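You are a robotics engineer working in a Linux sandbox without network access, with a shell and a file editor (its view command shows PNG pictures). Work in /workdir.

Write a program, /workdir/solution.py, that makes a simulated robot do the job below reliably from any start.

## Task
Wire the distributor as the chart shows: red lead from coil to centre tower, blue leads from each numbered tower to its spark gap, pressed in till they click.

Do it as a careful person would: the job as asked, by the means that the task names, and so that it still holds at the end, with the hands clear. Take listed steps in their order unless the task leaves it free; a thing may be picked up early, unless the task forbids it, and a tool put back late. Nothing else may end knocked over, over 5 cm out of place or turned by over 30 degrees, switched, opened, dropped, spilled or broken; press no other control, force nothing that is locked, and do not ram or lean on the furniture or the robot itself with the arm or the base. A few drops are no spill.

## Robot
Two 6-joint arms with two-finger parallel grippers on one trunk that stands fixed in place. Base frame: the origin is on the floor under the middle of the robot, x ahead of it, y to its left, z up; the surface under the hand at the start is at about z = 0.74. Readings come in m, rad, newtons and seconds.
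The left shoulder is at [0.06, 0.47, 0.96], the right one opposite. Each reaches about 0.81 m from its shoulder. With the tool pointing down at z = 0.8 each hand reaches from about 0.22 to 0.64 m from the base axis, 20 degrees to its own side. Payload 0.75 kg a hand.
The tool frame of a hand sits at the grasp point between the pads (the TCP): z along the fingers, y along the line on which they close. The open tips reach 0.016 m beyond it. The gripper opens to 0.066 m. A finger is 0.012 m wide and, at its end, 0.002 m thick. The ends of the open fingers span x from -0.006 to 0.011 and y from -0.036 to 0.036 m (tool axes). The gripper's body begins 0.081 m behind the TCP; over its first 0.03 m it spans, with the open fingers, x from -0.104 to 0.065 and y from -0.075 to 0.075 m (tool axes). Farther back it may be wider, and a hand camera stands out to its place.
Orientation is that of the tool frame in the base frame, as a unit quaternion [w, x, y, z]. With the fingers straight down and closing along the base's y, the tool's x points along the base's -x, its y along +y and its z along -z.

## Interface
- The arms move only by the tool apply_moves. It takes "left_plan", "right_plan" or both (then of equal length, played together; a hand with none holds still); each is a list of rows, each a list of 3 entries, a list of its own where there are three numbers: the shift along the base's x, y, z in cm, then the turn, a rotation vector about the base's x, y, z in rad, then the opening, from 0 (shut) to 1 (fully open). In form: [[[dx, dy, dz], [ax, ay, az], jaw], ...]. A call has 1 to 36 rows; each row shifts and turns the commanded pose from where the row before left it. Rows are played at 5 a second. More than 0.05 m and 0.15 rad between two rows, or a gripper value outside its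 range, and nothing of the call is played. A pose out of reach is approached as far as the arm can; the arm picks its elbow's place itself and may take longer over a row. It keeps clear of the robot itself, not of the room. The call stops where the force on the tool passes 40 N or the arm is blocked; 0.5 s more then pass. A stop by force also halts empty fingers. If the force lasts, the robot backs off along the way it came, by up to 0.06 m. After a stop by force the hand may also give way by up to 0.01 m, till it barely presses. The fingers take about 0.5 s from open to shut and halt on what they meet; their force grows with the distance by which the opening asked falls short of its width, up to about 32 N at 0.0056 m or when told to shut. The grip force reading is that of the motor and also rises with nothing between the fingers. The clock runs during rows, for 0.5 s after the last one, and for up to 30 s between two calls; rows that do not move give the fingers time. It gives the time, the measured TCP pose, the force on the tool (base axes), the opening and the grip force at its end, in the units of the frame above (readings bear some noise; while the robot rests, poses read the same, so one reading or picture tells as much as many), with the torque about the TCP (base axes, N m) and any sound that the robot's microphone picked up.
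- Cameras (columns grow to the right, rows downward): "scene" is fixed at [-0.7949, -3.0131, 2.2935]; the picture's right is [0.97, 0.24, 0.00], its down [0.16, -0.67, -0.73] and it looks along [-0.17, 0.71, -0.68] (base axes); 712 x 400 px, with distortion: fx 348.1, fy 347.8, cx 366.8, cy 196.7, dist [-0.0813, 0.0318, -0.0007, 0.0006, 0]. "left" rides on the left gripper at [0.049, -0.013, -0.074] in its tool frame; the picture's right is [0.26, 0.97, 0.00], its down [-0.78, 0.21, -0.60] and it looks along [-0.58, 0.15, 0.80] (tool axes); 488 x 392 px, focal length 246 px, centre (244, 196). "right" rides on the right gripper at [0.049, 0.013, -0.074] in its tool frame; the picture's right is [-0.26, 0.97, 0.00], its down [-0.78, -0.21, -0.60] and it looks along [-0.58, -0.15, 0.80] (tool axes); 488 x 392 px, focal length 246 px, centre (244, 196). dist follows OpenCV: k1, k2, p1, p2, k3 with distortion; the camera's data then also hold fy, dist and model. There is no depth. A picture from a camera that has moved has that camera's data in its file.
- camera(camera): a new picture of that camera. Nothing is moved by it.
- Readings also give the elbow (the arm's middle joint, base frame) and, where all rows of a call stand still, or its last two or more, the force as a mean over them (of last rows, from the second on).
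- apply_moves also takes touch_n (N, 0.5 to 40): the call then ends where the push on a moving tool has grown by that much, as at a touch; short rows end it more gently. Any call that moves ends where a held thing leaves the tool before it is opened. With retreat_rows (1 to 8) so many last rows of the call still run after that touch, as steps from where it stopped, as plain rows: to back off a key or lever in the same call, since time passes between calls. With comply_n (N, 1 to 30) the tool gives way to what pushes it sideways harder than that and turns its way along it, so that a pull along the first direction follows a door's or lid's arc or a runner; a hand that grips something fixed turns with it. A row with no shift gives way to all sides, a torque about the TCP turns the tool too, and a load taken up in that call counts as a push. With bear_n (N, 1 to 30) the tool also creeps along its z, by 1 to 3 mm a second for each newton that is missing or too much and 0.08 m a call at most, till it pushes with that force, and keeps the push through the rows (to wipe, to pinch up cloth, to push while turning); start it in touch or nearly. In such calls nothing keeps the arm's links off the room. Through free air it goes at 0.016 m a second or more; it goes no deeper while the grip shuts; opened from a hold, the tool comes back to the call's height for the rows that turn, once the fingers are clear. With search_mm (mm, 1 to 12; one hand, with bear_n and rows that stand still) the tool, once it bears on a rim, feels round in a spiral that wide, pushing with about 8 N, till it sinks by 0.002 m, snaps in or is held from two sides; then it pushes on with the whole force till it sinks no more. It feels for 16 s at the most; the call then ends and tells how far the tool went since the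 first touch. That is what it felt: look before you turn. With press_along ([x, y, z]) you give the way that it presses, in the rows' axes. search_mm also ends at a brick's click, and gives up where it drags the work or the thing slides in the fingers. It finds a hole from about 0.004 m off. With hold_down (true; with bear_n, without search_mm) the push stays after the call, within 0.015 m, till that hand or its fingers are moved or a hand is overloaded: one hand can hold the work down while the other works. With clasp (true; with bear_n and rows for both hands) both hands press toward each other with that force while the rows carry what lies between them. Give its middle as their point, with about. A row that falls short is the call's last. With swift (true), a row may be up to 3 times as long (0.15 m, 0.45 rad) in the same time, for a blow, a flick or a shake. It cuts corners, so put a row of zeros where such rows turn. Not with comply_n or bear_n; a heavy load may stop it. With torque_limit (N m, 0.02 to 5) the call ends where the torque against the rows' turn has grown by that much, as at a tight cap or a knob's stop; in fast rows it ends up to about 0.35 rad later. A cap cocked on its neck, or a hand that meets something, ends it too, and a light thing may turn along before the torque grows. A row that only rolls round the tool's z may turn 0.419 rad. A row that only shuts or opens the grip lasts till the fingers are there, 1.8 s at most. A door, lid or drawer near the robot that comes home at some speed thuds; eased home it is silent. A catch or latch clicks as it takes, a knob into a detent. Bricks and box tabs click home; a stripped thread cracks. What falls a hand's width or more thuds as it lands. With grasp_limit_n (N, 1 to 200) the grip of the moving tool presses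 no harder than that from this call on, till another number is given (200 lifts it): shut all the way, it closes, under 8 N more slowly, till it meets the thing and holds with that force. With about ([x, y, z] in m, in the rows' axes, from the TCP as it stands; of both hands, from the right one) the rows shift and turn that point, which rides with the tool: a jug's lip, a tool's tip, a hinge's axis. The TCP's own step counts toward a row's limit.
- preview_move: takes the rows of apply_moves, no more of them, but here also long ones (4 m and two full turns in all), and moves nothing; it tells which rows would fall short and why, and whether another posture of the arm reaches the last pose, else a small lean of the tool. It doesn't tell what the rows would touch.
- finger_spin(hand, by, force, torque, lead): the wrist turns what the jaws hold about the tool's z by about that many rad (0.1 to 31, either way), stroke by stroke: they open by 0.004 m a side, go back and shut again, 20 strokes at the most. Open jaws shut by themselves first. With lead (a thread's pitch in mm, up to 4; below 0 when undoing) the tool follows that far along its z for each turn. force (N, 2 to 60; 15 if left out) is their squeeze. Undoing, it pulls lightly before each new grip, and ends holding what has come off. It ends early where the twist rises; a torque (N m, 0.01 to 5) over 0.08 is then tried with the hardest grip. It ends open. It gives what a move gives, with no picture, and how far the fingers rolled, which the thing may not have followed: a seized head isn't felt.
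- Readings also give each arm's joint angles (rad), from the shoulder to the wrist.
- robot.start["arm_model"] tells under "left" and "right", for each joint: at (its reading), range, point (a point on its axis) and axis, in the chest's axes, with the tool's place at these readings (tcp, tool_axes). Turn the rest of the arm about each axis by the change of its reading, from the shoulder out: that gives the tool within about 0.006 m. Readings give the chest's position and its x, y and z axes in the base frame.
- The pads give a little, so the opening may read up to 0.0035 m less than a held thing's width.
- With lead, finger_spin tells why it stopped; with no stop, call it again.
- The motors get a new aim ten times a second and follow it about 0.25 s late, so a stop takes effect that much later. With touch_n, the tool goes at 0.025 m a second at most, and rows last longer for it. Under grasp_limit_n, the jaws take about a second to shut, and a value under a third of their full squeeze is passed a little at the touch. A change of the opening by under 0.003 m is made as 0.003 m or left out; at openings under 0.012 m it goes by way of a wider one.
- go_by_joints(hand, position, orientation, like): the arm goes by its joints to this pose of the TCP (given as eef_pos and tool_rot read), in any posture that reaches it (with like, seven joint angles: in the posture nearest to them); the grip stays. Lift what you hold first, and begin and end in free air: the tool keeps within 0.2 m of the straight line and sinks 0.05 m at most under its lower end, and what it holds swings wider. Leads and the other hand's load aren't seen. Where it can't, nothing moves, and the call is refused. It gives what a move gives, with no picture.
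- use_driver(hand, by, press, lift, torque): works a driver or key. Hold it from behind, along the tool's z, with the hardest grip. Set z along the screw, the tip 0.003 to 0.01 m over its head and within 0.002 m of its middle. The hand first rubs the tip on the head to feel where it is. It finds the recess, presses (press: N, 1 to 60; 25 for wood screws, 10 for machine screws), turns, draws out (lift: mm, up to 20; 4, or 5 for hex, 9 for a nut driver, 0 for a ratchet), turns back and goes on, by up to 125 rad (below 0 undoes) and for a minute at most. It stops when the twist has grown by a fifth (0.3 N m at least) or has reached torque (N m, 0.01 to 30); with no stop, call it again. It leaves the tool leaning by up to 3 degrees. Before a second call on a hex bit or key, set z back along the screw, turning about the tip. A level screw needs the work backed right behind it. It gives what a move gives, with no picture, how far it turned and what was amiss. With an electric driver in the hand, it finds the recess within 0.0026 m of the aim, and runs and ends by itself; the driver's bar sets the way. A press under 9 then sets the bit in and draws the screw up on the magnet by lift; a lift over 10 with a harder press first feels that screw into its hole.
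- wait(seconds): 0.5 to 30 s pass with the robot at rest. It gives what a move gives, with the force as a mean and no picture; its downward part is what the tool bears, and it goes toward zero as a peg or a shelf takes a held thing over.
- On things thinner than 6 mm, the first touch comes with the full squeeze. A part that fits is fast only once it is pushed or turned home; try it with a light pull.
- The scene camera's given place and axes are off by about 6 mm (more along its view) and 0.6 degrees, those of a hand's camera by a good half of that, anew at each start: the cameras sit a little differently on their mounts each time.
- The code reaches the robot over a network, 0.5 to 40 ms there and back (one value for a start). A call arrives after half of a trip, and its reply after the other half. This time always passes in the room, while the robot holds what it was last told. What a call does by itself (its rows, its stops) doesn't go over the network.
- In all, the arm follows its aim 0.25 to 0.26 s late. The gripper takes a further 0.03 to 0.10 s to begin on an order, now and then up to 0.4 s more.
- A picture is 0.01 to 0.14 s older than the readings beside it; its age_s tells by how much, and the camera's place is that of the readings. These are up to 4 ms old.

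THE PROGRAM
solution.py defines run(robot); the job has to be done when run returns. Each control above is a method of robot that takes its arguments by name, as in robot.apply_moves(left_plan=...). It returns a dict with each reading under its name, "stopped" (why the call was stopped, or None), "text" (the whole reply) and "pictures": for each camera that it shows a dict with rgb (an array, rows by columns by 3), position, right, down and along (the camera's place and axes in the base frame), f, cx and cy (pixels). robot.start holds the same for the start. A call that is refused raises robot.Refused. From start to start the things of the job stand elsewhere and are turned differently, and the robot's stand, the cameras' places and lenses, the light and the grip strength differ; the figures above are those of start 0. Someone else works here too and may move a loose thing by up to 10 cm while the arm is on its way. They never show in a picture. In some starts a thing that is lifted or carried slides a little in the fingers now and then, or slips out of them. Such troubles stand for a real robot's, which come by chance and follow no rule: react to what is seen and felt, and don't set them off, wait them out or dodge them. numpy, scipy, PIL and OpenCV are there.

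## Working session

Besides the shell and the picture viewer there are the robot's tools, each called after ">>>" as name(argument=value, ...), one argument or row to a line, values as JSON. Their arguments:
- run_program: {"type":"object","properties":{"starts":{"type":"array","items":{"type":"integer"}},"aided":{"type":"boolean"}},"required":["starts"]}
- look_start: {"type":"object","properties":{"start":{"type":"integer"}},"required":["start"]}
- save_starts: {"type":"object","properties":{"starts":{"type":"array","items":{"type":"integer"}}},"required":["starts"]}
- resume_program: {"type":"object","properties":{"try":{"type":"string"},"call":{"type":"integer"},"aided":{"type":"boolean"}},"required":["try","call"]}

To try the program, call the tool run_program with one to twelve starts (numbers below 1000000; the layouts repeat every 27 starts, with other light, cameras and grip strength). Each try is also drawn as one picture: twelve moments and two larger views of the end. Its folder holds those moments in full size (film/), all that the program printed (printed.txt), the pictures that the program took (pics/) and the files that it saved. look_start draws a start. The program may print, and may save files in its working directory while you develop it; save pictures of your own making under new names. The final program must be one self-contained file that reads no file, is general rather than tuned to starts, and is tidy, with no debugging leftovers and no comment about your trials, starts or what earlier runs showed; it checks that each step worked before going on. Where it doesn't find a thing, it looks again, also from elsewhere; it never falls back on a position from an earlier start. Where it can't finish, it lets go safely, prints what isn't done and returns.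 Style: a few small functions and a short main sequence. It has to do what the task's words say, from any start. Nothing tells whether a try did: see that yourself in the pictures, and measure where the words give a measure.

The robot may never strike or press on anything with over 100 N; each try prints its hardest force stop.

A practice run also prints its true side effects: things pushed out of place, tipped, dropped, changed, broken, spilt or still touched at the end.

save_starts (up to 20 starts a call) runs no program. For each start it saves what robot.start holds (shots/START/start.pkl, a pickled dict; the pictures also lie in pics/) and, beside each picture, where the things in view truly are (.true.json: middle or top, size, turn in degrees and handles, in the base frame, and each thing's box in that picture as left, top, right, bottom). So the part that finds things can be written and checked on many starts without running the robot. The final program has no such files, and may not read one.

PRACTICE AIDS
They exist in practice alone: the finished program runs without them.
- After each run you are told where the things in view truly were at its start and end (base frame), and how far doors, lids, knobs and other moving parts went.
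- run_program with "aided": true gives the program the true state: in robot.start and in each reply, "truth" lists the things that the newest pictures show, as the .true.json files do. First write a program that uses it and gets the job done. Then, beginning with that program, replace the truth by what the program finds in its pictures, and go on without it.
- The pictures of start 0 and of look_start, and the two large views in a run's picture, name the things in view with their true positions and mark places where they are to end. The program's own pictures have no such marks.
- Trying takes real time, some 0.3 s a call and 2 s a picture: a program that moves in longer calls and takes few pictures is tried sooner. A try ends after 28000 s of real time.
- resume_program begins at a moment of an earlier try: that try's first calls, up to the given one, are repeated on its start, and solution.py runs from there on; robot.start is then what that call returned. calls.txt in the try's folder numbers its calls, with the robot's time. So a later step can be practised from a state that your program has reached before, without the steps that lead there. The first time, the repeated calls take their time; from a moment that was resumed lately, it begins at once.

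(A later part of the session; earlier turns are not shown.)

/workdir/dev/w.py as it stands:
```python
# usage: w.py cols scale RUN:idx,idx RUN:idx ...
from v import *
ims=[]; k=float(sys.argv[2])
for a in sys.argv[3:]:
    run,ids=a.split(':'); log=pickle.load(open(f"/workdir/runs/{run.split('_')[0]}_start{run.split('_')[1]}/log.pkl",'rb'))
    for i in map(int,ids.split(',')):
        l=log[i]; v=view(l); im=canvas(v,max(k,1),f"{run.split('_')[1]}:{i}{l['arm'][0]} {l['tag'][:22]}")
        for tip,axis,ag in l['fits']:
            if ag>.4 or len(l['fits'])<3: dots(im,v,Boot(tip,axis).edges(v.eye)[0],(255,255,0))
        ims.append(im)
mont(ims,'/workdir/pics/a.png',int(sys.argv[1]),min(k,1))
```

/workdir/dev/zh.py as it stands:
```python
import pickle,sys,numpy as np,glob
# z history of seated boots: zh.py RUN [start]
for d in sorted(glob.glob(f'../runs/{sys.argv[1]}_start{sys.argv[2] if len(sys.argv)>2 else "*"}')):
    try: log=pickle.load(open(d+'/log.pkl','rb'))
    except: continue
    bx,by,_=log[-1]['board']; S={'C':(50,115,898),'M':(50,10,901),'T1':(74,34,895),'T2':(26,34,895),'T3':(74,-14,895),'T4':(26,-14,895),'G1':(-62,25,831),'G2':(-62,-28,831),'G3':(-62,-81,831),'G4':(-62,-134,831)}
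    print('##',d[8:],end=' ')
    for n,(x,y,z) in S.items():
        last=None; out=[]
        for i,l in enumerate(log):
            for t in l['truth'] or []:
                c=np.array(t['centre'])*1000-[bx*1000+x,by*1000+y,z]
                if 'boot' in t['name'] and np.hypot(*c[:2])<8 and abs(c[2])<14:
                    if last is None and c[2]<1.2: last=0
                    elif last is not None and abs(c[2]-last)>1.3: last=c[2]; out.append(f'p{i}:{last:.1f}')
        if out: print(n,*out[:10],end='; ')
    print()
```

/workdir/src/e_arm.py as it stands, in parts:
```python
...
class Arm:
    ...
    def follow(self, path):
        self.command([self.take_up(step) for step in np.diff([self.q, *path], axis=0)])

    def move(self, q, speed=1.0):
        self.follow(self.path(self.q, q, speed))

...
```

>>> run_program(
  starts=[63,60,65,28,30,49,29,40,32,34],
  aided=true,
)

```text
start 63: the program ran to its end; ended at 1648 s after 874 calls; force stops 1, the hardest at 48 N; side effects: none; picture: runs/050_start63/film.png
truly, at the start (base frame, m): red ignition lead middle [0.283, 0.31, 0.744]; lead boot middle [0.201, 0.277, 0.748], turned -82.0 degrees; lead boot middle [0.207, 0.233, 0.748], turned -81.0 degrees; blue ignition lead middle [0.457, 0.426, 0.744]; lead boot middle [0.373, 0.517, 0.748], turned -127.0 degrees; lead boot middle [0.346, 0.482, 0.748], turned -127.0 degrees; blue ignition lead middle [0.314, 0.007, 0.793]; lead boot middle [0.214, 0.003, 0.749], turned -68.0 degrees; lead boot middle [0.225, -0.037, 0.75], turned -77.0 degrees; blue ignition lead middle [0.363, -0.159, 0.744]; lead boot middle [0.24, -0.178, 0.748], turned -71.0 degrees; lead boot middle [0.254, -0.22, 0.748], turned -71.0 degrees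; blue ignition lead middle [0.416, -0.377, 0.744]; lead boot middle [0.306, -0.319, 0.748], turned -108.0 degrees; lead boot middle [0.293, -0.361, 0.748], turned -108.0 degrees
truly, at the end (base frame, m): red ignition lead middle [0.462, 0.194, 0.985]; lead boot middle [0.43, 0.15, 0.901], turned -104.0 degrees; lead boot middle [0.43, 0.255, 0.898], turned 171.0 degrees; blue ignition lead middle [0.371, 0.133, 0.967]; lead boot middle [0.453, 0.174, 0.896], turned -106.0 degrees; lead boot middle [0.318, 0.165, 0.831], turned -121.0 degrees; blue ignition lead middle [0.391, 0.07, 0.89]; lead boot middle [0.318, 0.006, 0.831], turned -16.0 degrees; lead boot middle [0.406, 0.126, 0.895], turned -129.0 degrees; blue ignition lead middle [0.353, 0.113, 0.962]; lead boot middle [0.318, 0.112, 0.831], turned -45.0 degrees; lead boot middle [0.405, 0.174, 0.895], turned -106.0 degrees; blue ignition lead middle [0.367, 0.089, 0.976]; lead boot middle [0.318, 0.059, 0.831], turned -7.0 degrees; lead boot middle [0.454, 0.125, 0.895], turned -11.0 degrees
All five leads are in.

start 60: the program ran to its end; ended at 1932 s after 1087 calls; force stops 6, the hardest at 48 N; side effects: none; picture: runs/050_start60/film.png
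truly, at the start (base frame, m): red ignition lead middle [0.336, 0.341, 0.744]; lead boot middle [0.23, 0.328, 0.748], turned -71.0 degrees; lead boot middle [0.244, 0.286, 0.748], turned -71.0 degrees; blue ignition lead middle [0.465, 0.527, 0.744]; lead boot middle [0.348, 0.486, 0.748], turned -61.0 degrees; lead boot middle [0.369, 0.447, 0.748], turned -61.0 degrees; blue ignition lead middle [0.371, -0.19, 0.749]; lead boot middle [0.267, -0.124, 0.749], turned -112.0 degrees; lead boot middle [0.251, -0.157, 0.749], turned -113.0 degrees; blue ignition lead middle [0.377, -0.218, 0.748]; lead boot middle [0.251, -0.201, 0.75], turned -90.0 degrees; lead boot middle [0.26, -0.267, 0.749], turned -77.0 degrees; blue ignition lead middle [0.449, -0.415, 0.744]; lead boot middle [0.331, -0.376, 0.748], turned -98.0 degrees; lead boot middle [0.325, -0.42, 0.748], turned -98.0 degrees
truly, at the end (base frame, m): red ignition lead middle [0.478, 0.137, 0.974]; lead boot middle [0.431, 0.205, 0.898], turned -144.0 degrees; lead boot middle [0.429, 0.1, 0.904], turned -135.0 degrees; blue ignition lead middle [0.376, 0.058, 0.951]; lead boot middle [0.454, 0.125, 0.895], turned -88.0 degrees; lead boot middle [0.318, 0.115, 0.832], turned -124.0 degrees; blue ignition lead middle [0.37, -0.01, 0.971]; lead boot middle [0.318, -0.044, 0.831], turned -60.0 degrees; lead boot middle [0.406, 0.075, 0.895], turned 17.0 degrees; blue ignition lead middle [0.434, 0.04, 0.885]; lead boot middle [0.454, 0.075, 0.895], turned 19.0 degrees; lead boot middle [0.318, 0.009, 0.831], turned 18.0 degrees; blue ignition lead middle [0.365, 0.061, 0.966]; lead boot middle [0.318, 0.062, 0.831], turned -40.0 degrees; lead boot middle [0.406, 0.124, 0.895], turned -61.0 degrees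; wiring chart middle [0.675, -0.009, 0.873], turned -89.0 degrees
All five leads are in.

start 65: the program ran to its end; ended at 1107 s after 691 calls; force stops 0; side effects: none; picture: runs/050_start65/film.png
truly, at the start (base frame, m): red ignition lead middle [0.376, 0.285, 0.744]; lead boot middle [0.282, 0.267, 0.748], turned -80.0 degrees; lead boot middle [0.287, 0.225, 0.748], turned -79.0 degrees; blue ignition lead middle [0.388, 0.413, 0.744]; lead boot middle [0.265, 0.428, 0.748], turned -87.0 degrees; lead boot middle [0.267, 0.384, 0.748], turned -87.0 degrees; blue ignition lead middle [0.421, -0.104, 0.745]; lead boot middle [0.294, -0.105, 0.748], turned -67.0 degrees; lead boot middle [0.311, -0.146, 0.748], turned -67.0 degrees; blue ignition lead middle [0.387, -0.291, 0.744]; lead boot middle [0.282, -0.225, 0.748], turned -112.0 degrees; lead boot middle [0.265, -0.266, 0.748], turned -112.0 degrees; blue ignition lead middle [0.482, -0.42, 0.744]; lead boot middle [0.37, -0.368, 0.748], turned -105.0 degrees; lead boot middle [0.359, -0.41, 0.748], turned -105.0 degrees; wiring chart middle [0.682, -0.029, 0.873], turned -82.0 degrees
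truly, at the end (base frame, m): red ignition lead middle [0.51, 0.149, 0.986]; lead boot middle [0.48, 0.1, 0.901], turned -101.0 degrees; lead boot middle [0.48, 0.204, 0.898], turned 176.0 degrees; blue ignition lead middle [0.429, 0.093, 0.971]; lead boot middle [0.504, 0.124, 0.895], turned -123.0 degrees; lead boot middle [0.368, 0.115, 0.831], turned -154.0 degrees; blue ignition lead middle [0.404, 0.062, 0.968]; lead boot middle [0.368, 0.062, 0.831], turned -50.0 degrees; lead boot middle [0.456, 0.124, 0.895], turned -103.0 degrees; blue ignition lead middle [0.418, 0.041, 0.976]; lead boot middle [0.368, 0.009, 0.831], turned -9.0 degrees; lead boot middle [0.504, 0.076, 0.895], turned -7.0 degrees; blue ignition lead middle [0.397, 0.005, 0.976]; lead boot middle [0.368, -0.044, 0.831], turned 26.0 degrees; lead boot middle [0.456, 0.076, 0.895], turned 26.0 degrees
All five leads are in.

start 28: the program ran to its end; ended at 1322 s after 838 calls; force stops 1, the hardest at 40 N; side effects: none; picture: runs/050_start28/film.png
truly, at the start (base frame, m): red ignition lead middle [0.476, 0.228, 0.744]; lead boot middle [0.377, 0.269, 0.748], turned -101.0 degrees; lead boot middle [0.369, 0.226, 0.748], turned -101.0 degrees; blue ignition lead middle [0.357, 0.259, 0.75]; lead boot middle [0.247, 0.222, 0.748], turned -76.0 degrees; lead boot middle [0.258, 0.179, 0.748], turned -75.0 degrees; blue ignition lead middle [0.356, -0.158, 0.778]; lead boot middle [0.263, -0.213, 0.749], turned -55.0 degrees; lead boot middle [0.285, -0.25, 0.75], turned -59.0 degrees; blue ignition lead middle [0.461, -0.28, 0.744]; lead boot middle [0.343, -0.319, 0.748], turned -61.0 degrees; lead boot middle [0.364, -0.358, 0.748], turned -61.0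 degrees; blue ignition lead middle [0.506, -0.437, 0.744]; lead boot middle [0.382, -0.422, 0.748], turned -87.0 degrees; lead boot middle [0.385, -0.466, 0.748], turned -87.0 degrees; wiring chart middle [0.706, 0.064, 0.873], turned -90.0 degrees
truly, at the end (base frame, m): red ignition lead middle [0.483, 0.051, 1.002]; lead boot middle [0.48, 0.105, 0.898], turned -150.0 degrees; lead boot middle [0.48, 0.001, 0.901], turned -155.0 degrees; blue ignition lead middle [0.417, 0.036, 0.975]; lead boot middle [0.503, 0.024, 0.895], turned -117.0 degrees; lead boot middle [0.368, 0.014, 0.831], turned -116.0 degrees; blue ignition lead middle [0.374, 0.0, 0.96]; lead boot middle [0.456, 0.024, 0.895], turned -35.0 degrees; lead boot middle [0.368, -0.038, 0.831], turned -60.0 degrees; blue ignition lead middle [0.416, -0.059, 0.977]; lead boot middle [0.368, -0.091, 0.832], turned -5.0 degrees; lead boot middle [0.504, -0.024, 0.895], turned 0.0 degrees; blue ignition lead middle [0.395, -0.094, 0.974]; lead boot middle [0.368, -0.144, 0.831], turned -15.0 degrees; lead boot middle [0.456, -0.024, 0.895], turned -20.0 degrees
All five leads are in.

start 30: the program ran to its end; ended at 1586 s after 896 calls; force stops 0; side effects: none; picture: runs/050_start30/film.png
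truly, at the start (base frame, m): red ignition lead middle [0.473, 0.133, 0.745]; lead boot middle [0.393, 0.193, 0.748], turned -128.0 degrees; lead boot middle [0.366, 0.158, 0.748], turned -128.0 degrees; blue ignition lead middle [0.486, 0.291, 0.744]; lead boot middle [0.365, 0.316, 0.748], turned -92.0 degrees; lead boot middle [0.364, 0.272, 0.748], turned -92.0 degrees; blue ignition lead middle [0.319, -0.068, 0.763]; lead boot middle [0.255, -0.144, 0.749], turned -60.0 degrees; lead boot middle [0.279, -0.181, 0.749], turned -56.0 degrees; blue ignition lead middle [0.385, -0.336, 0.744]; lead boot middle [0.261, -0.329, 0.748], turned -83.0 degrees; lead boot middle [0.266, -0.372, 0.748], turned -83.0 degrees; blue ignition lead middle [0.428, -0.574, 0.744]; lead boot middle [0.319, -0.515, 0.748], turned -108.0 degrees; lead boot middle [0.305, -0.557, 0.748], turned -108.0 degrees; wiring chart middle [0.675, 0.045, 0.873], turned -86.0 degrees
truly, at the end (base frame, m): red ignition lead middle [0.502, -0.007, 0.991]; lead boot middle [0.48, -0.05, 0.901], turned -111.0 degrees; lead boot middle [0.48, 0.054, 0.898], turned -169.0 degrees; blue ignition lead middle [0.419, -0.046, 0.975]; lead boot middle [0.504, -0.026, 0.895], turned -121.0 degrees; lead boot middle [0.368, -0.035, 0.831], turned -111.0 degrees; blue ignition lead middle [0.387, -0.127, 0.959]; lead boot middle [0.456, -0.074, 0.895], turned 14.0 degrees; lead boot middle [0.369, -0.193, 0.831], turned -31.0 degrees; blue ignition lead middle [0.387, -0.07, 0.967]; lead boot middle [0.455, -0.026, 0.895], turned 24.0 degrees; lead boot middle [0.368, -0.088, 0.831], turned 4.0 degrees; blue ignition lead middle [0.415, -0.104, 0.975]; lead boot middle [0.368, -0.141, 0.831],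 turned -25.0 degrees; lead boot middle [0.504, -0.074, 0.895], turned -23.0 degrees
All five leads are in.

start 49: the program ran to its end; ended at 2040 s after 1031 calls; force stops 15, the hardest at 60 N; side effects: none; picture: runs/050_start49/film.png
truly, at the start (base frame, m): red ignition lead middle [0.542, 0.276, 0.744]; lead boot middle [0.434, 0.287, 0.748], turned -84.0 degrees; lead boot middle [0.44, 0.243, 0.748], turned -84.0 degrees; blue ignition lead middle [0.568, 0.344, 0.744]; lead boot middle [0.452, 0.385, 0.748], turned -99.0 degrees; lead boot middle [0.443, 0.342, 0.748], turned -99.0 degrees; blue ignition lead middle [0.408, -0.127, 0.788]; lead boot middle [0.303, -0.122, 0.749], turned -72.0 degrees; lead boot middle [0.31, -0.168, 0.75], turned -77.0 degrees; blue ignition lead middle [0.447, -0.208, 0.744]; lead boot middle [0.323, -0.206, 0.748], turned -81.0 degrees; lead boot middle [0.33, -0.249, 0.748], turned -81.0 degrees; blue ignition lead middle [0.562, -0.449, 0.744]; lead boot middle [0.468, -0.369, 0.748], turned -120.0 degrees; lead boot middle [0.446, -0.407, 0.748], turned -120.0 degrees
truly, at the end (base frame, m): red ignition lead middle [0.578, 0.098, 0.975]; lead boot middle [0.531, 0.155, 0.901], turned -119.0 degrees; lead boot middle [0.53, 0.051, 0.901], turned -142.0 degrees; blue ignition lead middle [0.467, 0.058, 0.976]; lead boot middle [0.554, 0.074, 0.895], turned -130.0 degrees; lead boot middle [0.418, 0.065, 0.831], turned -121.0 degrees; blue ignition lead middle [0.418, 0.057, 0.956]; lead boot middle [0.506, 0.074, 0.895], turned -119.0 degrees; lead boot middle [0.418, 0.012, 0.831], turned -72.0 degrees; blue ignition lead middle [0.468, -0.011, 0.976]; lead boot middle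 [0.418, -0.041, 0.831], turned -11.0 degrees; lead boot middle [0.554, 0.026, 0.895], turned -17.0 degrees; blue ignition lead middle [0.446, -0.044, 0.976]; lead boot middle [0.418, -0.094, 0.831], turned 20.0 degrees; lead boot middle [0.506, 0.026, 0.895], turned 18.0 degrees
All five leads are in.

start 29: the program ran to its end; ended at 1258 s after 762 calls; force stops 0; side effects: none; picture: runs/050_start29/film.png
truly, at the start (base frame, m): red ignition lead middle [0.464, 0.357, 0.744]; lead boot middle [0.357, 0.362, 0.748], turned -80.0 degrees; lead boot middle [0.365, 0.318, 0.748], turned -80.0 degrees; blue ignition lead middle [0.341, 0.532, 0.744]; lead boot middle [0.225, 0.487, 0.748], turned -58.0 degrees; lead boot middle [0.248, 0.449, 0.748], turned -58.0 degrees; blue ignition lead middle [0.437, -0.144, 0.746]; lead boot middle [0.311, -0.147, 0.748], turned -77.0 degrees; lead boot middle [0.331, -0.213, 0.755], turned -67.0 degrees; blue ignition lead middle [0.319, -0.19, 0.744]; lead boot middle [0.199, -0.167, 0.748], turned -89.0 degrees; lead boot middle [0.196, -0.212, 0.748], turned -91.0 degrees; blue ignition lead middle [0.444, -0.36, 0.744]; lead boot middle [0.32, -0.372, 0.748], turned -74.0 degrees; lead boot middle [0.332, -0.414, 0.748], turned -74.0 degrees; wiring chart middle [0.629, -0.031, 0.873], turned -92.0 degrees
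truly, at the end (base frame, m): red ignition lead middle [0.451, 0.148, 0.991]; lead boot middle [0.43, 0.1, 0.901], turned -101.0 degrees; lead boot middle [0.43, 0.205, 0.898], turned 179.0 degrees; blue ignition lead middle [0.376, 0.082, 0.964]; lead boot middle [0.453, 0.124, 0.895], turned -85.0 degrees; lead boot middle [0.318, 0.114, 0.831], turned -126.0 degrees; blue ignition lead middle [0.347, 0.004, 0.977]; lead boot middle [0.318, -0.044, 0.831], turned 25.0 degrees; lead boot middle [0.406, 0.075, 0.895], turned 27.0 degrees; blue ignition lead middle [0.368, 0.047, 0.974]; lead boot middle [0.318, 0.009, 0.831], turned -50.0 degrees; lead boot middle [0.454, 0.076, 0.895], turned -41.0 degrees; blue ignition lead middle [0.366, 0.059, 0.957]; lead boot middle [0.318, 0.063, 0.831], turned -46.0 degrees; lead boot middle [0.406, 0.124, 0.895], turned -110.0 degrees
All five leads are in.

start 40: the program ran to its end; ended at 1317 s after 773 calls; force stops 0; side effects: none; picture: runs/050_start40/film.png
truly, at the start (base frame, m): red ignition lead middle [0.314, 0.239, 0.745]; blue ignition lead middle [0.412, 0.364, 0.744]; lead boot middle [0.29, 0.387, 0.748], turned -91.0 degrees; lead boot middle [0.289, 0.343, 0.748], turned -91.0 degrees; blue ignition lead middle [0.394, -0.138, 0.752]; lead boot middle [0.276, -0.174, 0.748], turned -62.0 degrees; lead boot middle [0.297, -0.213, 0.748], turned -62.0 degrees; blue ignition lead middle [0.399, -0.241, 0.744]; lead boot middle [0.278, -0.269, 0.748], turned -67.0 degrees; lead boot middle [0.295, -0.309, 0.748], turned -67.0 degrees; blue ignition lead middle [0.326, -0.284, 0.755]; lead boot middle [0.205, -0.272, 0.748], turned -82.0 degrees; lead boot middle [0.211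, -0.315, 0.748], turned -83.0 degrees; wiring chart middle [0.637, 0.113, 0.873], turned -73.0 degrees
truly, at the end (base frame, m): red ignition lead middle [0.436, 0.1, 1.002]; lead boot middle [0.43, 0.154, 0.898], turned -151.0 degrees; lead boot middle [0.43, 0.05, 0.901], turned -144.0 degrees; blue ignition lead middle [0.375, 0.046, 0.973]; lead boot middle [0.454, 0.074, 0.895], turned -92.0 degrees; lead boot middle [0.318, 0.065, 0.831], turned -129.0 degrees; blue ignition lead middle [0.356, -0.05, 0.978]; lead boot middle [0.318, -0.094, 0.831], turned 20.0 degrees; lead boot middle [0.406, 0.026, 0.895], turned 19.0 degrees; blue ignition lead middle [0.366, -0.009, 0.976]; lead boot middle [0.318, -0.041, 0.831], turned -5.0 degrees; lead boot middle [0.454, 0.026, 0.895], turned 3.0 degrees; blue ignition lead middle [0.344, 0.026, 0.964]; lead boot middle [0.318, 0.012, 0.831], turned -45.0 degrees; lead boot middle [0.406, 0.074, 0.895], turned -80.0 degrees
All five leads are in.

start 32: the program ran to its end; ended at 1226 s after 720 calls; force stops 0; side effects: none; picture: runs/050_start32/film.png
truly, at the start (base frame, m): red ignition lead middle [0.4, 0.277, 0.744]; lead boot middle [0.292, 0.272, 0.748], turned -76.0 degrees; lead boot middle [0.303, 0.23, 0.748], turned -76.0 degrees; blue ignition lead middle [0.433, 0.44, 0.744]; lead boot middle [0.311, 0.416, 0.748], turned -69.0 degrees; lead boot middle [0.327, 0.375, 0.748], turned -69.0 degrees; blue ignition lead middle [0.454, -0.184, 0.744]; lead boot middle [0.333, -0.154, 0.748], turned -94.0 degrees; lead boot middle [0.33, -0.197, 0.748], turned -94.0 degrees; blue ignition lead middle [0.476, -0.314, 0.744]; lead boot middle [0.361, -0.267, 0.748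], turned -102.0 degrees; lead boot middle [0.352, -0.31, 0.748], turned -102.0 degrees; blue ignition lead middle [0.441, -0.377, 0.744]; lead boot middle [0.319, -0.352, 0.748], turned -91.0 degrees; lead boot middle [0.318, -0.396, 0.748], turned -91.0 degrees; wiring chart middle [0.746, 0.1, 0.873], turned -97.0 degrees
truly, at the end (base frame, m): red ignition lead middle [0.534, 0.101, 1.002]; lead boot middle [0.53, 0.155, 0.898], turned -145.0 degrees; lead boot middle [0.53, 0.05, 0.901], turned -145.0 degrees; blue ignition lead middle [0.469, 0.054, 0.974]; lead boot middle [0.554, 0.074, 0.895], turned -91.0 degrees; lead boot middle [0.418, 0.065, 0.831], turned -121.0 degrees; blue ignition lead middle [0.448, 0.024, 0.971]; lead boot middle [0.506, 0.074, 0.895], turned -17.0 degrees; lead boot middle [0.418, 0.012, 0.832], turned -6.0 degrees; blue ignition lead middle [0.468, -0.012, 0.975]; lead boot middle [0.418, -0.041, 0.831], turned -23.0 degrees; lead boot middle [0.554, 0.026, 0.895], turned -33.0 degrees; blue ignition lead middle [0.446, -0.045, 0.976]; lead boot middle [0.418, -0.094, 0.831], turned 24.0 degrees; lead boot middle [0.506, 0.025, 0.895], turned 17.0 degrees
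All five leads are in.

start 34: the program ran to its end; ended at 1288 s after 785 calls; force stops 0; side effects: none; picture: runs/050_start34/film.png
truly, at the start (base frame, m): red ignition lead middle [0.325, 0.287, 0.747]; lead boot middle [0.26, 0.26, 0.748], turned -108.0 degrees; lead boot middle [0.285, 0.2, 0.748], turned -99.0 degrees; blue ignition lead middle [0.508, 0.418, 0.744]; lead boot middle [0.384, 0.431, 0.748], turned -86.0 degrees; lead boot middle [0.387, 0.388, 0.748], turned -86.0 degrees; blue ignition lead middle [0.409, -0.151, 0.744]; lead boot middle [0.29, -0.116, 0.748], turned -96.0 degrees; lead boot middle [0.285, -0.16, 0.748], turned -96.0 degrees; blue ignition lead middle [0.381, -0.254, 0.744]; lead boot middle [0.266, -0.207, 0.748], turned -102.0 degrees; blue ignition lead middle [0.401, -0.438, 0.744]; lead boot middle [0.305, -0.36, 0.748], turned -119.0 degrees; lead boot middle [0.284, -0.398, 0.748], turned -119.0 degrees; wiring chart middle [0.698, 0.183, 0.873], turned -92.0 degrees
truly, at the end (base frame, m): red ignition lead middle [0.528, 0.146, 0.957]; lead boot middle [0.481, 0.099, 0.901], turned -91.0 degrees; lead boot middle [0.48, 0.205, 0.898], turned -170.0 degrees; blue ignition lead middle [0.422, 0.082, 0.968]; lead boot middle [0.503, 0.125, 0.895], turned -118.0 degrees; lead boot middle [0.368, 0.114, 0.831], turned -153.0 degrees; blue ignition lead middle [0.397, 0.004, 0.976]; lead boot middle [0.368, -0.044, 0.831], turned 23.0 degrees; lead boot middle [0.456, 0.075, 0.895], turned 18.0 degrees; blue ignition lead middle [0.418, 0.042, 0.976]; lead boot middle [0.368, 0.009, 0.831], turned -15.0 degrees; lead boot middle [0.504, 0.076, 0.895], turned -19.0 degrees; blue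 ignition lead middle [0.402, 0.063, 0.963]; lead boot middle [0.368, 0.062, 0.831], turned -55.0 degrees; lead boot middle [0.456, 0.124, 0.895], turned -102.0 degrees
All five leads are in.
```

```bash
cd /workdir; cat > dev/o.sh <<'E'
#!/bin/bash
# o.sh RUN : mishaps per start
for d in $(ls -d /workdir/runs/$1_* | sort -V); do echo "${d##*start}: $(grep -E "OOPS|EXC|pop|hooked|=====" $d/notes.txt | awk '/=====/{k=$4; next} {$1=""; print "L" k $0}' | sed 's/the lead hangs awkwardly.*/awk/; s/second_end/2nd/; s/first_end/1st/; s/did not get through its move (stopped in row [0-9]*/stop/; s/.move.follow.command//; s/.follow.command//; s/OOPS the //; s/OOPS //; s/ hooked 0.*/ hk/' | cut -c1-${W:-80} | tr '\n' ';')"; done
E
chmod +x dev/o.sh; dev/o.sh 050
```

```text
28: L1 p111 hk;L1 p111 hk;L4 p218 boot in the fingers can't be made out 1st/plug/push_home/pin_offset/meas;
29: L2 p130 left arm stop 2nd/plug/bring/face_lead/travel;
30: L2 p141 left arm did not get through its move (fell short) 2nd/take_loose/travel;L4 p227 awk;L4 p237 awk;
32: 
34: L0 p19 awk;L2 p122 right arm stop fetch/lift_lead/travel;
40: L2 p105 awk;L2 p114 awk;
49: L1 p113 hk;L1 p113 hk;L1 p113 hk;L1 p113 hk;L1 p113 hk;L1 p113 hk;L1 p113 a lead has hooked the hand 2nd/plug/withdraw;L1 p114 hk;L1 p114 hk;L1 p114 hk;L1 p114 hk;L1 p114 hk;L1 p114 hk;L2 p114 left arm stop fetch/use/travel;L2 p115 hk;L2 p115 hk;L2 p115 hk;L2 p174 free boot for the tower 2 can't be found 2nd;L2 p204 free boot for the tower 2 can't be found 2nd;L2 p234 free boot for the tower 2 can't be found 2nd;L2 p241 there is no room for the left hand 2nd/take_loose/need_room;
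60: L2 p148 right arm stop 2nd/plug/push_home/lean;L2 p148 hk;L3 p170 awk;L3 p209 right arm stop 2nd/plug/bring/travel;L3 p212 something is in the left hand's way 2nd/draw_out/go;L3 p213 hk;L3 p213 hk;L3 p213 hk;L3 p213 hk;L3 p213 hk;L3 p213 hk;L3 p213 hk;L3 p213 hk;L3 p213 hk;L3 p213 hk;L3 p213 hk;L3 p213 hk;L4 p245 right arm stop fetch/lift_lead/go;L4 p266 awk;L4 p269 right arm did not get through its move (fell short) fetch/pick_up/go;L4 p272 right arm did not get through its move (fell short) fetch/pick_up/go;L4 p301 right arm stop 2nd/take_loose/travel/go;
63: L1 p94 hk;L2 p106 awk;L3 p168 awk;L4 p230 awk;
65: 
```

```bash
cd /workdir; python dev/zh.py 050 | head -20; for s in 28 49 63; do echo "# $s"; awk '/===== 1 3/{f=1} /===== 2/{f=0} f' runs/050_start$s/notes.txt | grep -E "take|entry|hooked|  out|!!|force" | cut -d' ' -f3- | sed 's/  */ /g; s/\[ /[/g; s/ ((.*//; s/\. / /g; s/\b0\.\([0-9]\)/.\1/g; s/the force on the tool passed its limit at/F/; s/; the commanded.*//; s/False (stopped in row//; s/(left hand)//' | head -24 | tr '\n' ';'; echo; done; cd dev; python w.py 3 1.0 050_49:112,113,114 050_28:110,111 050_63:94
```

```text
# 28
take l [-50 105 40.] [.12 -.05 .99] cost 4.25 h -31 -.13 30 28;entry tower 1 cost 3.03 h -30 w -58; force [-2.5 2.3 1.6];hooked .09 0 [1 -7 26.] 1.35 -31; out .05 0 [0 2 -2.] -.10 -15; out .07 0 [-1 -4 7.] .40 -15;hooked .09 0 [1 -10 16.] 1.23 -14; out .05 0 [0 2 -1.] -.07 0; out .07 0 [0 -3 2.] -.02 1; out .10 0 [1 -2 2.] .01 1; out .12 0 [1 -3 2.] .03 1; out .14 0 [0 -3 2.] -.03 1; out .16 0 [2 -3 2.] .09 1;
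# 49
take l [-40 82 39.] [.14 .14 .98] cost 6.94 h -60 .05 38 28;entry tower 1 cost 10.10 h -69 w -12; force [1.2 -1.5 6.1];hooked .02 0 [-3 10 4.] -.38 -70;hooked .01 -.60 [-18 23 24.] -1.34 -67;!!  2 : F 44 N ;hooked .01 -.60 [-5 5 15.] -.68 -67;!!  5 : F 46 N ;hooked .01 -.60 [-8 8 17.] -.77 -70;!!  6 : F 48 N ;hooked .01 -.60 [-7 11 17.] -.91 -74;!!  6 : F 48 N ;hooked .01 -.60 [-6 10 19.] -1.00 -77;OOPS a lead has hooked the hand second_end/plug/withdraw;!! False (left hand oor: row 1 (row 1: the arm can't take that pose from this posture; short by .0 m and .052 rad));!!  3 : F 40 N ;!!  2 : F 42 N ;hooked 0 0 [-4 11 16.] -1.05 -79;!!  4 : F 50 N ;hooked .01 0 [-4 10 15.] -1.01 -81;!!  4 : F 45 N ;hooked .01 0 [-2 13 14.] -1.11 -84;!!  5 : F 49 N ;hooked .01 0 [-0 14 15.] -1.09 -86;
# 63
take l [-36 84 39.] [.1 .15 .98] cost 6.85 h -61 .09 38 28;entry tower 1 cost 6.21 h -47 w -47; force [-2 2.6 .8];!!  6 : F 48 N ;hooked 0 0 [-0 -0 5.] .12 -47; out .01 -.60 [-1 1 3.] -.09 -50; out .03 -.60 [-1 0 5.] .09 -54; out .05 -.60 [-1 1 3.] .00 -55; out .08 -.60 [-2 -0 3.] -.09 -50; out .10 -.60 [-2 0 2.] -.04 -51; out .12 -.60 [-2 -1 3.] .08 -51; out .14 -.60 [-2 -0 2.] -.06 -46; out .16 -.60 [-2 -1 3.] .08 -47;
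```

View /workdir/pics/a.png

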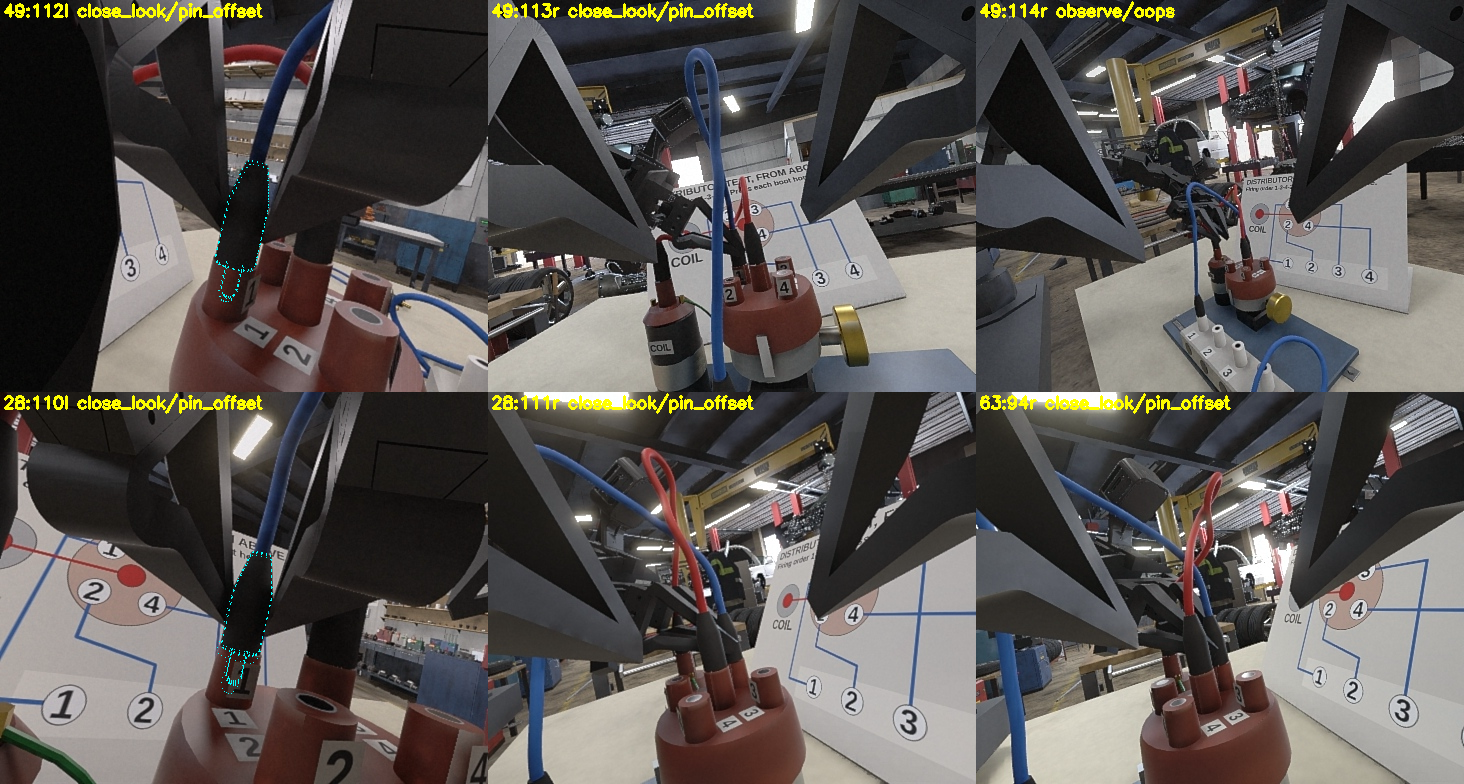

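```bash
cd /workdir && ls && wc -l src/*.py && cat src/h_plug.py
```

```text
__pycache__
dev
mk.sh
mont.py
notes.txt
pics
runs
shots
solution.py
src
src_old10
src_old11
src_old12
src_old13
src_old3
src_old4
src_old5
src_old6
src_old7
src_old8
src_old9
start0
    71 src/a_head.py
    98 src/b_view.py
   137 src/c_board.py
   175 src/d_boot.py
   232 src/e_arm.py
   250 src/f_bench.py
   493 src/g_grip.py
   247 src/h_plug.py
   319 src/i_main.py
  2022 total


# ---------------------------------------------------------------- plugging a boot in

Entry = namedtuple("Entry", "cost socket heading way rise", defaults=[0])    # rise keeps a low-hanging free boot off the table


def way_back(point, entry, distance):
    """A point on the way out from a socket: first off the boot, then along the entry's way."""
    return point - 0.02 * level(entry.heading) - distance * level(entry.way) + (0.007 + 0.2 * distance) * EZ


def entries(bench, arm, held, name, headings=None):
    """For each heading of the hand at a socket, how awkward it is and the best way to come and go."""
    widest = 65 if name == "tower 1" else 115      # from farther round, lead 1 would be wound about the red one
    feet = [bench.board.socket(other) for other in bench.plugged if other.startswith("gap") or other in bench.lead.sockets]
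    for heading in bench.heading(arm, np.arange(-10, widest + 1, 5)) if headings is None else headings:
        point, axes = upright_pose(held, bench.board.socket(name) - PIN * EZ, heading)
        cost = max(bench.strain(arm, point + z * EZ, axes, 0.022) for z in (0, 0.03)) + 3 * bench.failures(name, heading, 0.2)
        cost += 4 * ramp(arm.stretch(point, axes), 0.57, 0.6)
        cost += 8 * (name == "tower 2" and arm is bench.right)    # its fingers wedge against the centre boot
        cost += 6 * max([((point - foot) @ level(heading) > 0.06) * ramp(abs((point - foot) @ axes[:, 1]), 0.077, 0.057)
                         for foot in feet], default=0)    # the gripper's rail must not get caught behind a lead
        ways = [Entry(cost, name, heading, heading + veer) for veer in (0, 0.5, -0.5, 1, -1)]
        yield ways[0] if cost > 20 else min(entry._replace(cost=cost + 0.3 * abs(entry.way - heading) + sum(
            min(bench.strain(arm, way_back(point, entry, distance), axes, 0.024), 12) / 4 for distance in (0.02, 0.045, 0.07, 0.1)))
            for entry in ways)


def onward_costs(bench, arms, name):
    """For each arm and slant of the grip, how awkward a socket is to reach and from which heading."""
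    costs = {}
    for arm in arms:
        for tilt in TILTS:
            entry = min(entries(bench, arm, usual_grip(tilt), name))
            costs[arm, tilt] = entry.cost + 0.7 * ((TILT - tilt) / (8 * DEG)) ** 2 + (arm is not bench.busy), entry.heading
    return costs


def screening(view, boot):
    """How much of a boot's lower half a blue cable hides."""
    spots = grid(boot.at(0.016), (boot.axis * 0.002, 4), (unit(np.cross(boot.axis, boot.tip - view.eye)) * 0.002, 3))
    return sample(colour_maps(view), view.project(spots)[None])[0, :, 3].mean()


def watch_socket(bench, arm, name):
    """Sets the other hand's camera to look at a socket across this hand's line of sight, where there is room for that."""
    watcher, top, choices = bench.other(arm), bench.board.socket(name), []
    (centres, radii), watcher.opening = arm.balls(*arm.pose(), arm.width), FULL_OPENING
    for heading in bench.heading(watcher, np.arange(-10, 121, 6)):
        for pitch, distance in ((56, 0.22), (46, 0.22), (36, 0.22), (56, 0.28), (46, 0.28), (36, 0.28)):
            pose = watcher.watch_pose(top, heading, pitch * DEG, distance)
            sight = top + 0.004 * EZ - np.outer(np.arange(0.02, 0.2, 0.006), tool_axes(heading, (pitch + 17) * DEG)[:, 2])
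            clear = min(bench.clearances(sight).min(), (cdist(sight, centres) - radii).min())
            to_cables = cdist(bench.board.local(sight), obstacles(bench.plugged)[1]).min(initial=1)
            apart = (cdist(watcher.balls(*pose, FULL_OPENING)[0], centres) - radii).min()
            choices.append((8 * (level(heading) @ level(bearing(arm.pose()[1][:, 2]))) ** 2 + 6 * ramp(clear, 0.008, 0)
                            + 3 * ramp(to_cables, 0.022, 0.01) + 10 * ramp(apart, 0.08, 0.04) + 15 * (distance - 0.22), pose, heading))
    for _ in range(3):
        cost, pose, heading = bench.easiest(watcher, choices, 0.02)
        if cost + bench.strain(watcher, *pose, FULL_OPENING, 0.02) > 8:
            return
        bench.watcher, choices = watcher, [choice for choice in choices if abs(choice[2] - heading) > 3 * DEG]
        with suppress(Trouble):
            bench.travel(watcher, *pose, 2)
        S = screening(bench.close_look(watcher), Boot(top, EZ)); note('watch', cost, round(heading / DEG), S)
        if S < 0.12:
            return


def seen_across(boot, view, side):
    """Corrects a held boot's range, and its slant toward its own hand's camera, by a view from the side."""
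    sight, grip = level(bearing(boot.tip - view.eye)), boot.at(GRIP_AT)
    guesses = [Boot(boot.tip + a * sight, grip - boot.tip + (b - a) * sight, boot.colour)
               for a in np.arange(-12, 13, 3) * MM for b in (-1.5 * MM, 1.5 * MM)]
    return max((guess.fitted([view, side], lambda fit: np.r_[(fit.at(GRIP_AT) - grip) / 0.003, (fit.axis - boot.axis) / 0.15], (3, 2, 2))
                for guess in guesses), key=lambda fit: fit.agree)


def pin_offset(bench, arm, name, pin_free=False):
    """From the socket's mouth to the pin's tip, and the turn that would set the boot upright."""
    view = bench.close_look(arm)
    boot = measure_held(arm, view, pin_free and not bench.watcher)
    if bench.watcher and (side := bench.close_look(bench.watcher)).agree > 60 and screening(side, boot) < 0.3:
        note('  one', ((boot.tip - bench.board.socket(name)) / MM).round(1), (boot.axis[:2] / DEG).round(1), int(side.agree))
        boot = seen_across(boot, view, side)
        arm.held = in_tool(boot, *arm.seen_pose(view))
    if view.agree < 10:
        raise Trouble(f"the {name} can't be made out")
    offset = boot.tip - bench.board.socket(name)
    if offset[2] < -6 * MM and sample(colour_maps(view), view.project(boot.at(0.002))[None, None])[0, 0, 1] > 0.8:
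        offset[:2] = 0.012 * unit(view.eye - boot.tip)[:2]    # brass that shows below the mouth is before the post
    note('  off', (offset / MM).round(1), (boot.axis[:2] / DEG).round(1), int(view.agree), boot.agree)
    return offset, np.cross(boot.axis, EZ)


def hover(bench, arm, name):
    """Brings the pin just above the socket's mouth, with the boot upright; gives its height."""
    for attempt in range(9):
        offset, spin = pin_offset(bench, arm, name, True)
        swing = arm.jacobian(arm.held.tip)[:, 1]
        miss, upright = offset - 0.004 * swing / swing[2], np.linalg.norm(spin) < (1.5 + 0.5 * attempt) * DEG
        if attempt == 8 or upright and np.hypot(*miss[:2]) < (1 + 0.1 * attempt) * MM and abs(miss[2]) < 2.5 * MM:
            return offset[2]
        if offset[2] < 1 * MM:
            if attempt == 0 or np.linalg.norm(arm.force) > 15:
                arm.relax()
            arm.shift((0.006 - offset[2]) * EZ, arm.held.tip)
        elif upright:
            arm.shift(-miss * (1 if attempt < 3 else 0.7), arm.held.tip)
        else:
            arm.lean(spin, arm.held.tip)


def enter(bench, arm, name):
    """Sets the pin lightly on the socket and nudges it, by sight, till it has dropped into the hole."""
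    for _ in range(4):
        arm.lower(hover(bench, arm, name) + 0.007, arm.held.tip)
        note('lowered')
        for nudges in range(6):
            offset, spin = pin_offset(bench, arm, name)
            aside = np.hypot(*offset[:2])
            if offset[2] < -1.4 * MM and aside < min(-offset[2] - 0.3 * MM, 3.5 * MM):
                return offset, spin
            if aside > 5 * MM or offset[2] < -5 * MM or nudges == 5:
                break
            arm.shift(np.r_[-1.3 * offset[:2], -0.0015 - max(offset[2], 0)], arm.held.tip)
    raise Trouble(f"the pin did not find the {name}")


def press(arm, most):
    """Pushes straight down, ever harder and giving way to the sides, till just after the boot has snapped in."""
    start, snaps, forces = arm.q, arm.snaps, []
    with suppress(Trouble):
        for _ in range(16):
            last = arm.snaps > snaps
            step = arm.jacobian(arm.held.tip).T @ np.r_[0.5 * arm.force[:2], np.clip(arm.force[2] - most, -4, 0)] / STIFFNESS
            step[3:] += 0.3 * (start - arm.q)[3:]
            arm.command([step / 2] * 2)
            forces.append(f'{arm.force[2]:.0f}/{np.hypot(*arm.force[:2]):.0f}/{(arm.pose(start)[0] - arm.pose()[0])[2] / MM:.0f}' + '*' * (arm.snaps > snaps))
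            if last or arm.pose(start)[0][2] - arm.pose()[0][2] > 0.018:
                break
    arm.relax()
    note('  press', *forces)


def grip_higher(arm):
    """Moves the fingers back up a boot that stands in its socket, if they have slid down it."""
    short = 0.006 - (TIPS - arm.held.at(PIN)) @ arm.held.axis
    if short > 0.002:
        note('higher', short / MM)
        arm.grip(0.021)
        before = arm.pose()[0]
        arm.shift(short * EZ)
        arm.held = Boot(arm.held.tip - (arm.pose()[0] - before)[2] * arm.held.axis, arm.held.axis, arm.held.colour)
        arm.grip(0)


def push_home(bench, arm, name):
    """Enters and presses till the boot has been heard to snap in and is seen to sit deep, or is seen to sit on its post."""
    watch_socket(bench, arm, name)
    snaps, (offset, spin) = arm.snaps, pin_offset(bench, arm, name, True)
    for most in (30, 34, 36, 37):
        if offset[2] > -6 * MM or np.hypot(*offset[:2]) > 9 * MM:
            offset, spin = enter(bench, arm, name)
        else:
            grip_higher(arm)
        if np.linalg.norm(spin) > 1.2 * DEG:
            arm.lean(spin, arm.held.tip)
        press(arm, most)
        offset, spin = pin_offset(bench, arm, name)
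        if offset[2] < (-10 if arm.snaps > snaps else -13) * MM and np.hypot(*offset[:2]) < 9 * MM and (arm.snaps > snaps or most > 30):
            return
    raise Trouble(f"the boot did not snap into the {name}")


def withdraw(bench, arm, entry, distance):
    """Draws the hand back along an entry's way. Where a lead hooks an end of its rail, it turns out of the loop;
    where one is wound round it, it rolls to one side and the other to let that slide off."""
    (point, axes), gone, roll, hooks = arm.pose(), 0, 0, 0
    while hooks < 6:
        start, hooked = point + 0.05 * (roll * axes[:, 1] + abs(roll) * EZ), True
        pose = bench.nearly(arm, way_back(start, entry, gone), axes @ turn(EZ * roll))
        if gone > (0.1 if roll else 0.04) and bench.strain(arm, *pose, arm.opening) > 20:
            return
        with suppress(Trouble):
            arm.go(*pose, 1, 1)
            hooked = np.linalg.norm(arm.force) > 11 and gone > 0
        if hooks or hooked: note('hooked' if hooked else '  out', gone, roll, (arm.force @ arm.pose()[1]).round(), arm.torque[2], round(bearing(arm.pose()[1][:, 2]) / DEG))
        if hooked and abs(arm.torque[2]) > 0.035 * np.linalg.norm(arm.force):
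            side = np.sign(arm.torque[2])
            spin, hook = turn(EZ * 0.28 * side), axes @ np.array([0, -0.07 * side, -0.089])
            point, axes = point + hook - spin @ hook + 0.01 * side * axes[:, 1], spin @ axes
        elif hooked:
            roll = -1.15 * roll or -0.6 * arm.side
        elif gone >= (0.15 if hooks else distance):
            return
        gone, hooks = max(gone - 0.04, 0.01) if hooked else gone + 0.022, hooks + hooked
    raise Trouble("a lead has hooked the hand")


def face_lead(bench, arm, goal):
    """Where the lead is beside the hand and has to go over to its other side, first turns so that it passes before the fingers."""
    (point, axes), anchor = arm.pose(), bench.anchor()
    heading = bearing(axes[:, 2] - axes[:, 0])
    aside = wrap(bearing(anchor - point) - heading)
    if abs(aside) > 75 * DEG and aside * ((anchor - goal[0]) @ goal[1][:, 1]) < 0:
        heading += 0.6 * np.sign(aside)
        pose = bench.nearly(arm, *upright_pose(arm.held, anchor + 0.03 * EZ - 0.085 * level(heading), heading))
        note('face', round(aside / DEG), round(heading / DEG), bench.strain(arm, *pose, arm.width))
        if bench.strain(arm, *pose, arm.width) < 8:
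            bench.travel(arm, *pose)


def bring(bench, arm, entry):
    """Carries the held boot to just above a socket; gives the entry as it was made."""
    name, top, height = entry.socket, bench.board.socket(entry.socket), 0.024 + entry.rise
    point, axes = upright_pose(arm.held, top + height * EZ, entry.heading)
    if bench.anchor() is not None:
        face_lead(bench, arm, (point, axes))
    bench.travel(arm, *bench.nearly(arm, way_back(point, entry, 0.11), axes))
    arm.feel_slack()
    measure_held(arm, bench.close_look(arm))
    entry = min(entries(bench, arm, arm.held, name, entry.heading + np.arange(-3, 4) * 3 * DEG),
                key=lambda other: other.cost + 3 * abs(other.heading - entry.heading))
    note('entry', name, 'cost', entry.cost, 'h', round(entry.heading / DEG), 'w', round(entry.way / DEG))
    if entry.cost > 30:
        raise Trouble(f"the hand can't get at the {name} with the boot as it is held")
    point, axes = upright_pose(arm.held, top + height * EZ, entry.heading)
    for distance in (0.055, 0):
        arm.go(*bench.nearly(arm, way_back(point, entry, distance), axes), 1, 0.012)
    arm.go(*upright_pose(arm.held, top + 0.009 * EZ, entry.heading), 0.6, 0.005)
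    note('  force', arm.force)
    return entry


def plug(bench, arm, entry):
    """Plugs the held boot into a socket, lets go of it and draws back."""
    bench.choice = entry.socket, entry.heading
    if np.linalg.norm(arm.place(arm.held.at(0.008)) - bench.board.socket(entry.socket)) > 0.012:
        entry = bring(bench, arm, entry)
    bench.doubtful = arm, entry.socket
    push_home(bench, arm, entry.socket)
    bench.plugged, bench.doubtful = bench.plugged + (entry.socket,), None
    arm.release(0.024)
    bench.dismiss_watcher()
    withdraw(bench, arm, entry, 0.15 if bench.anchor() is None else 0.05)
```

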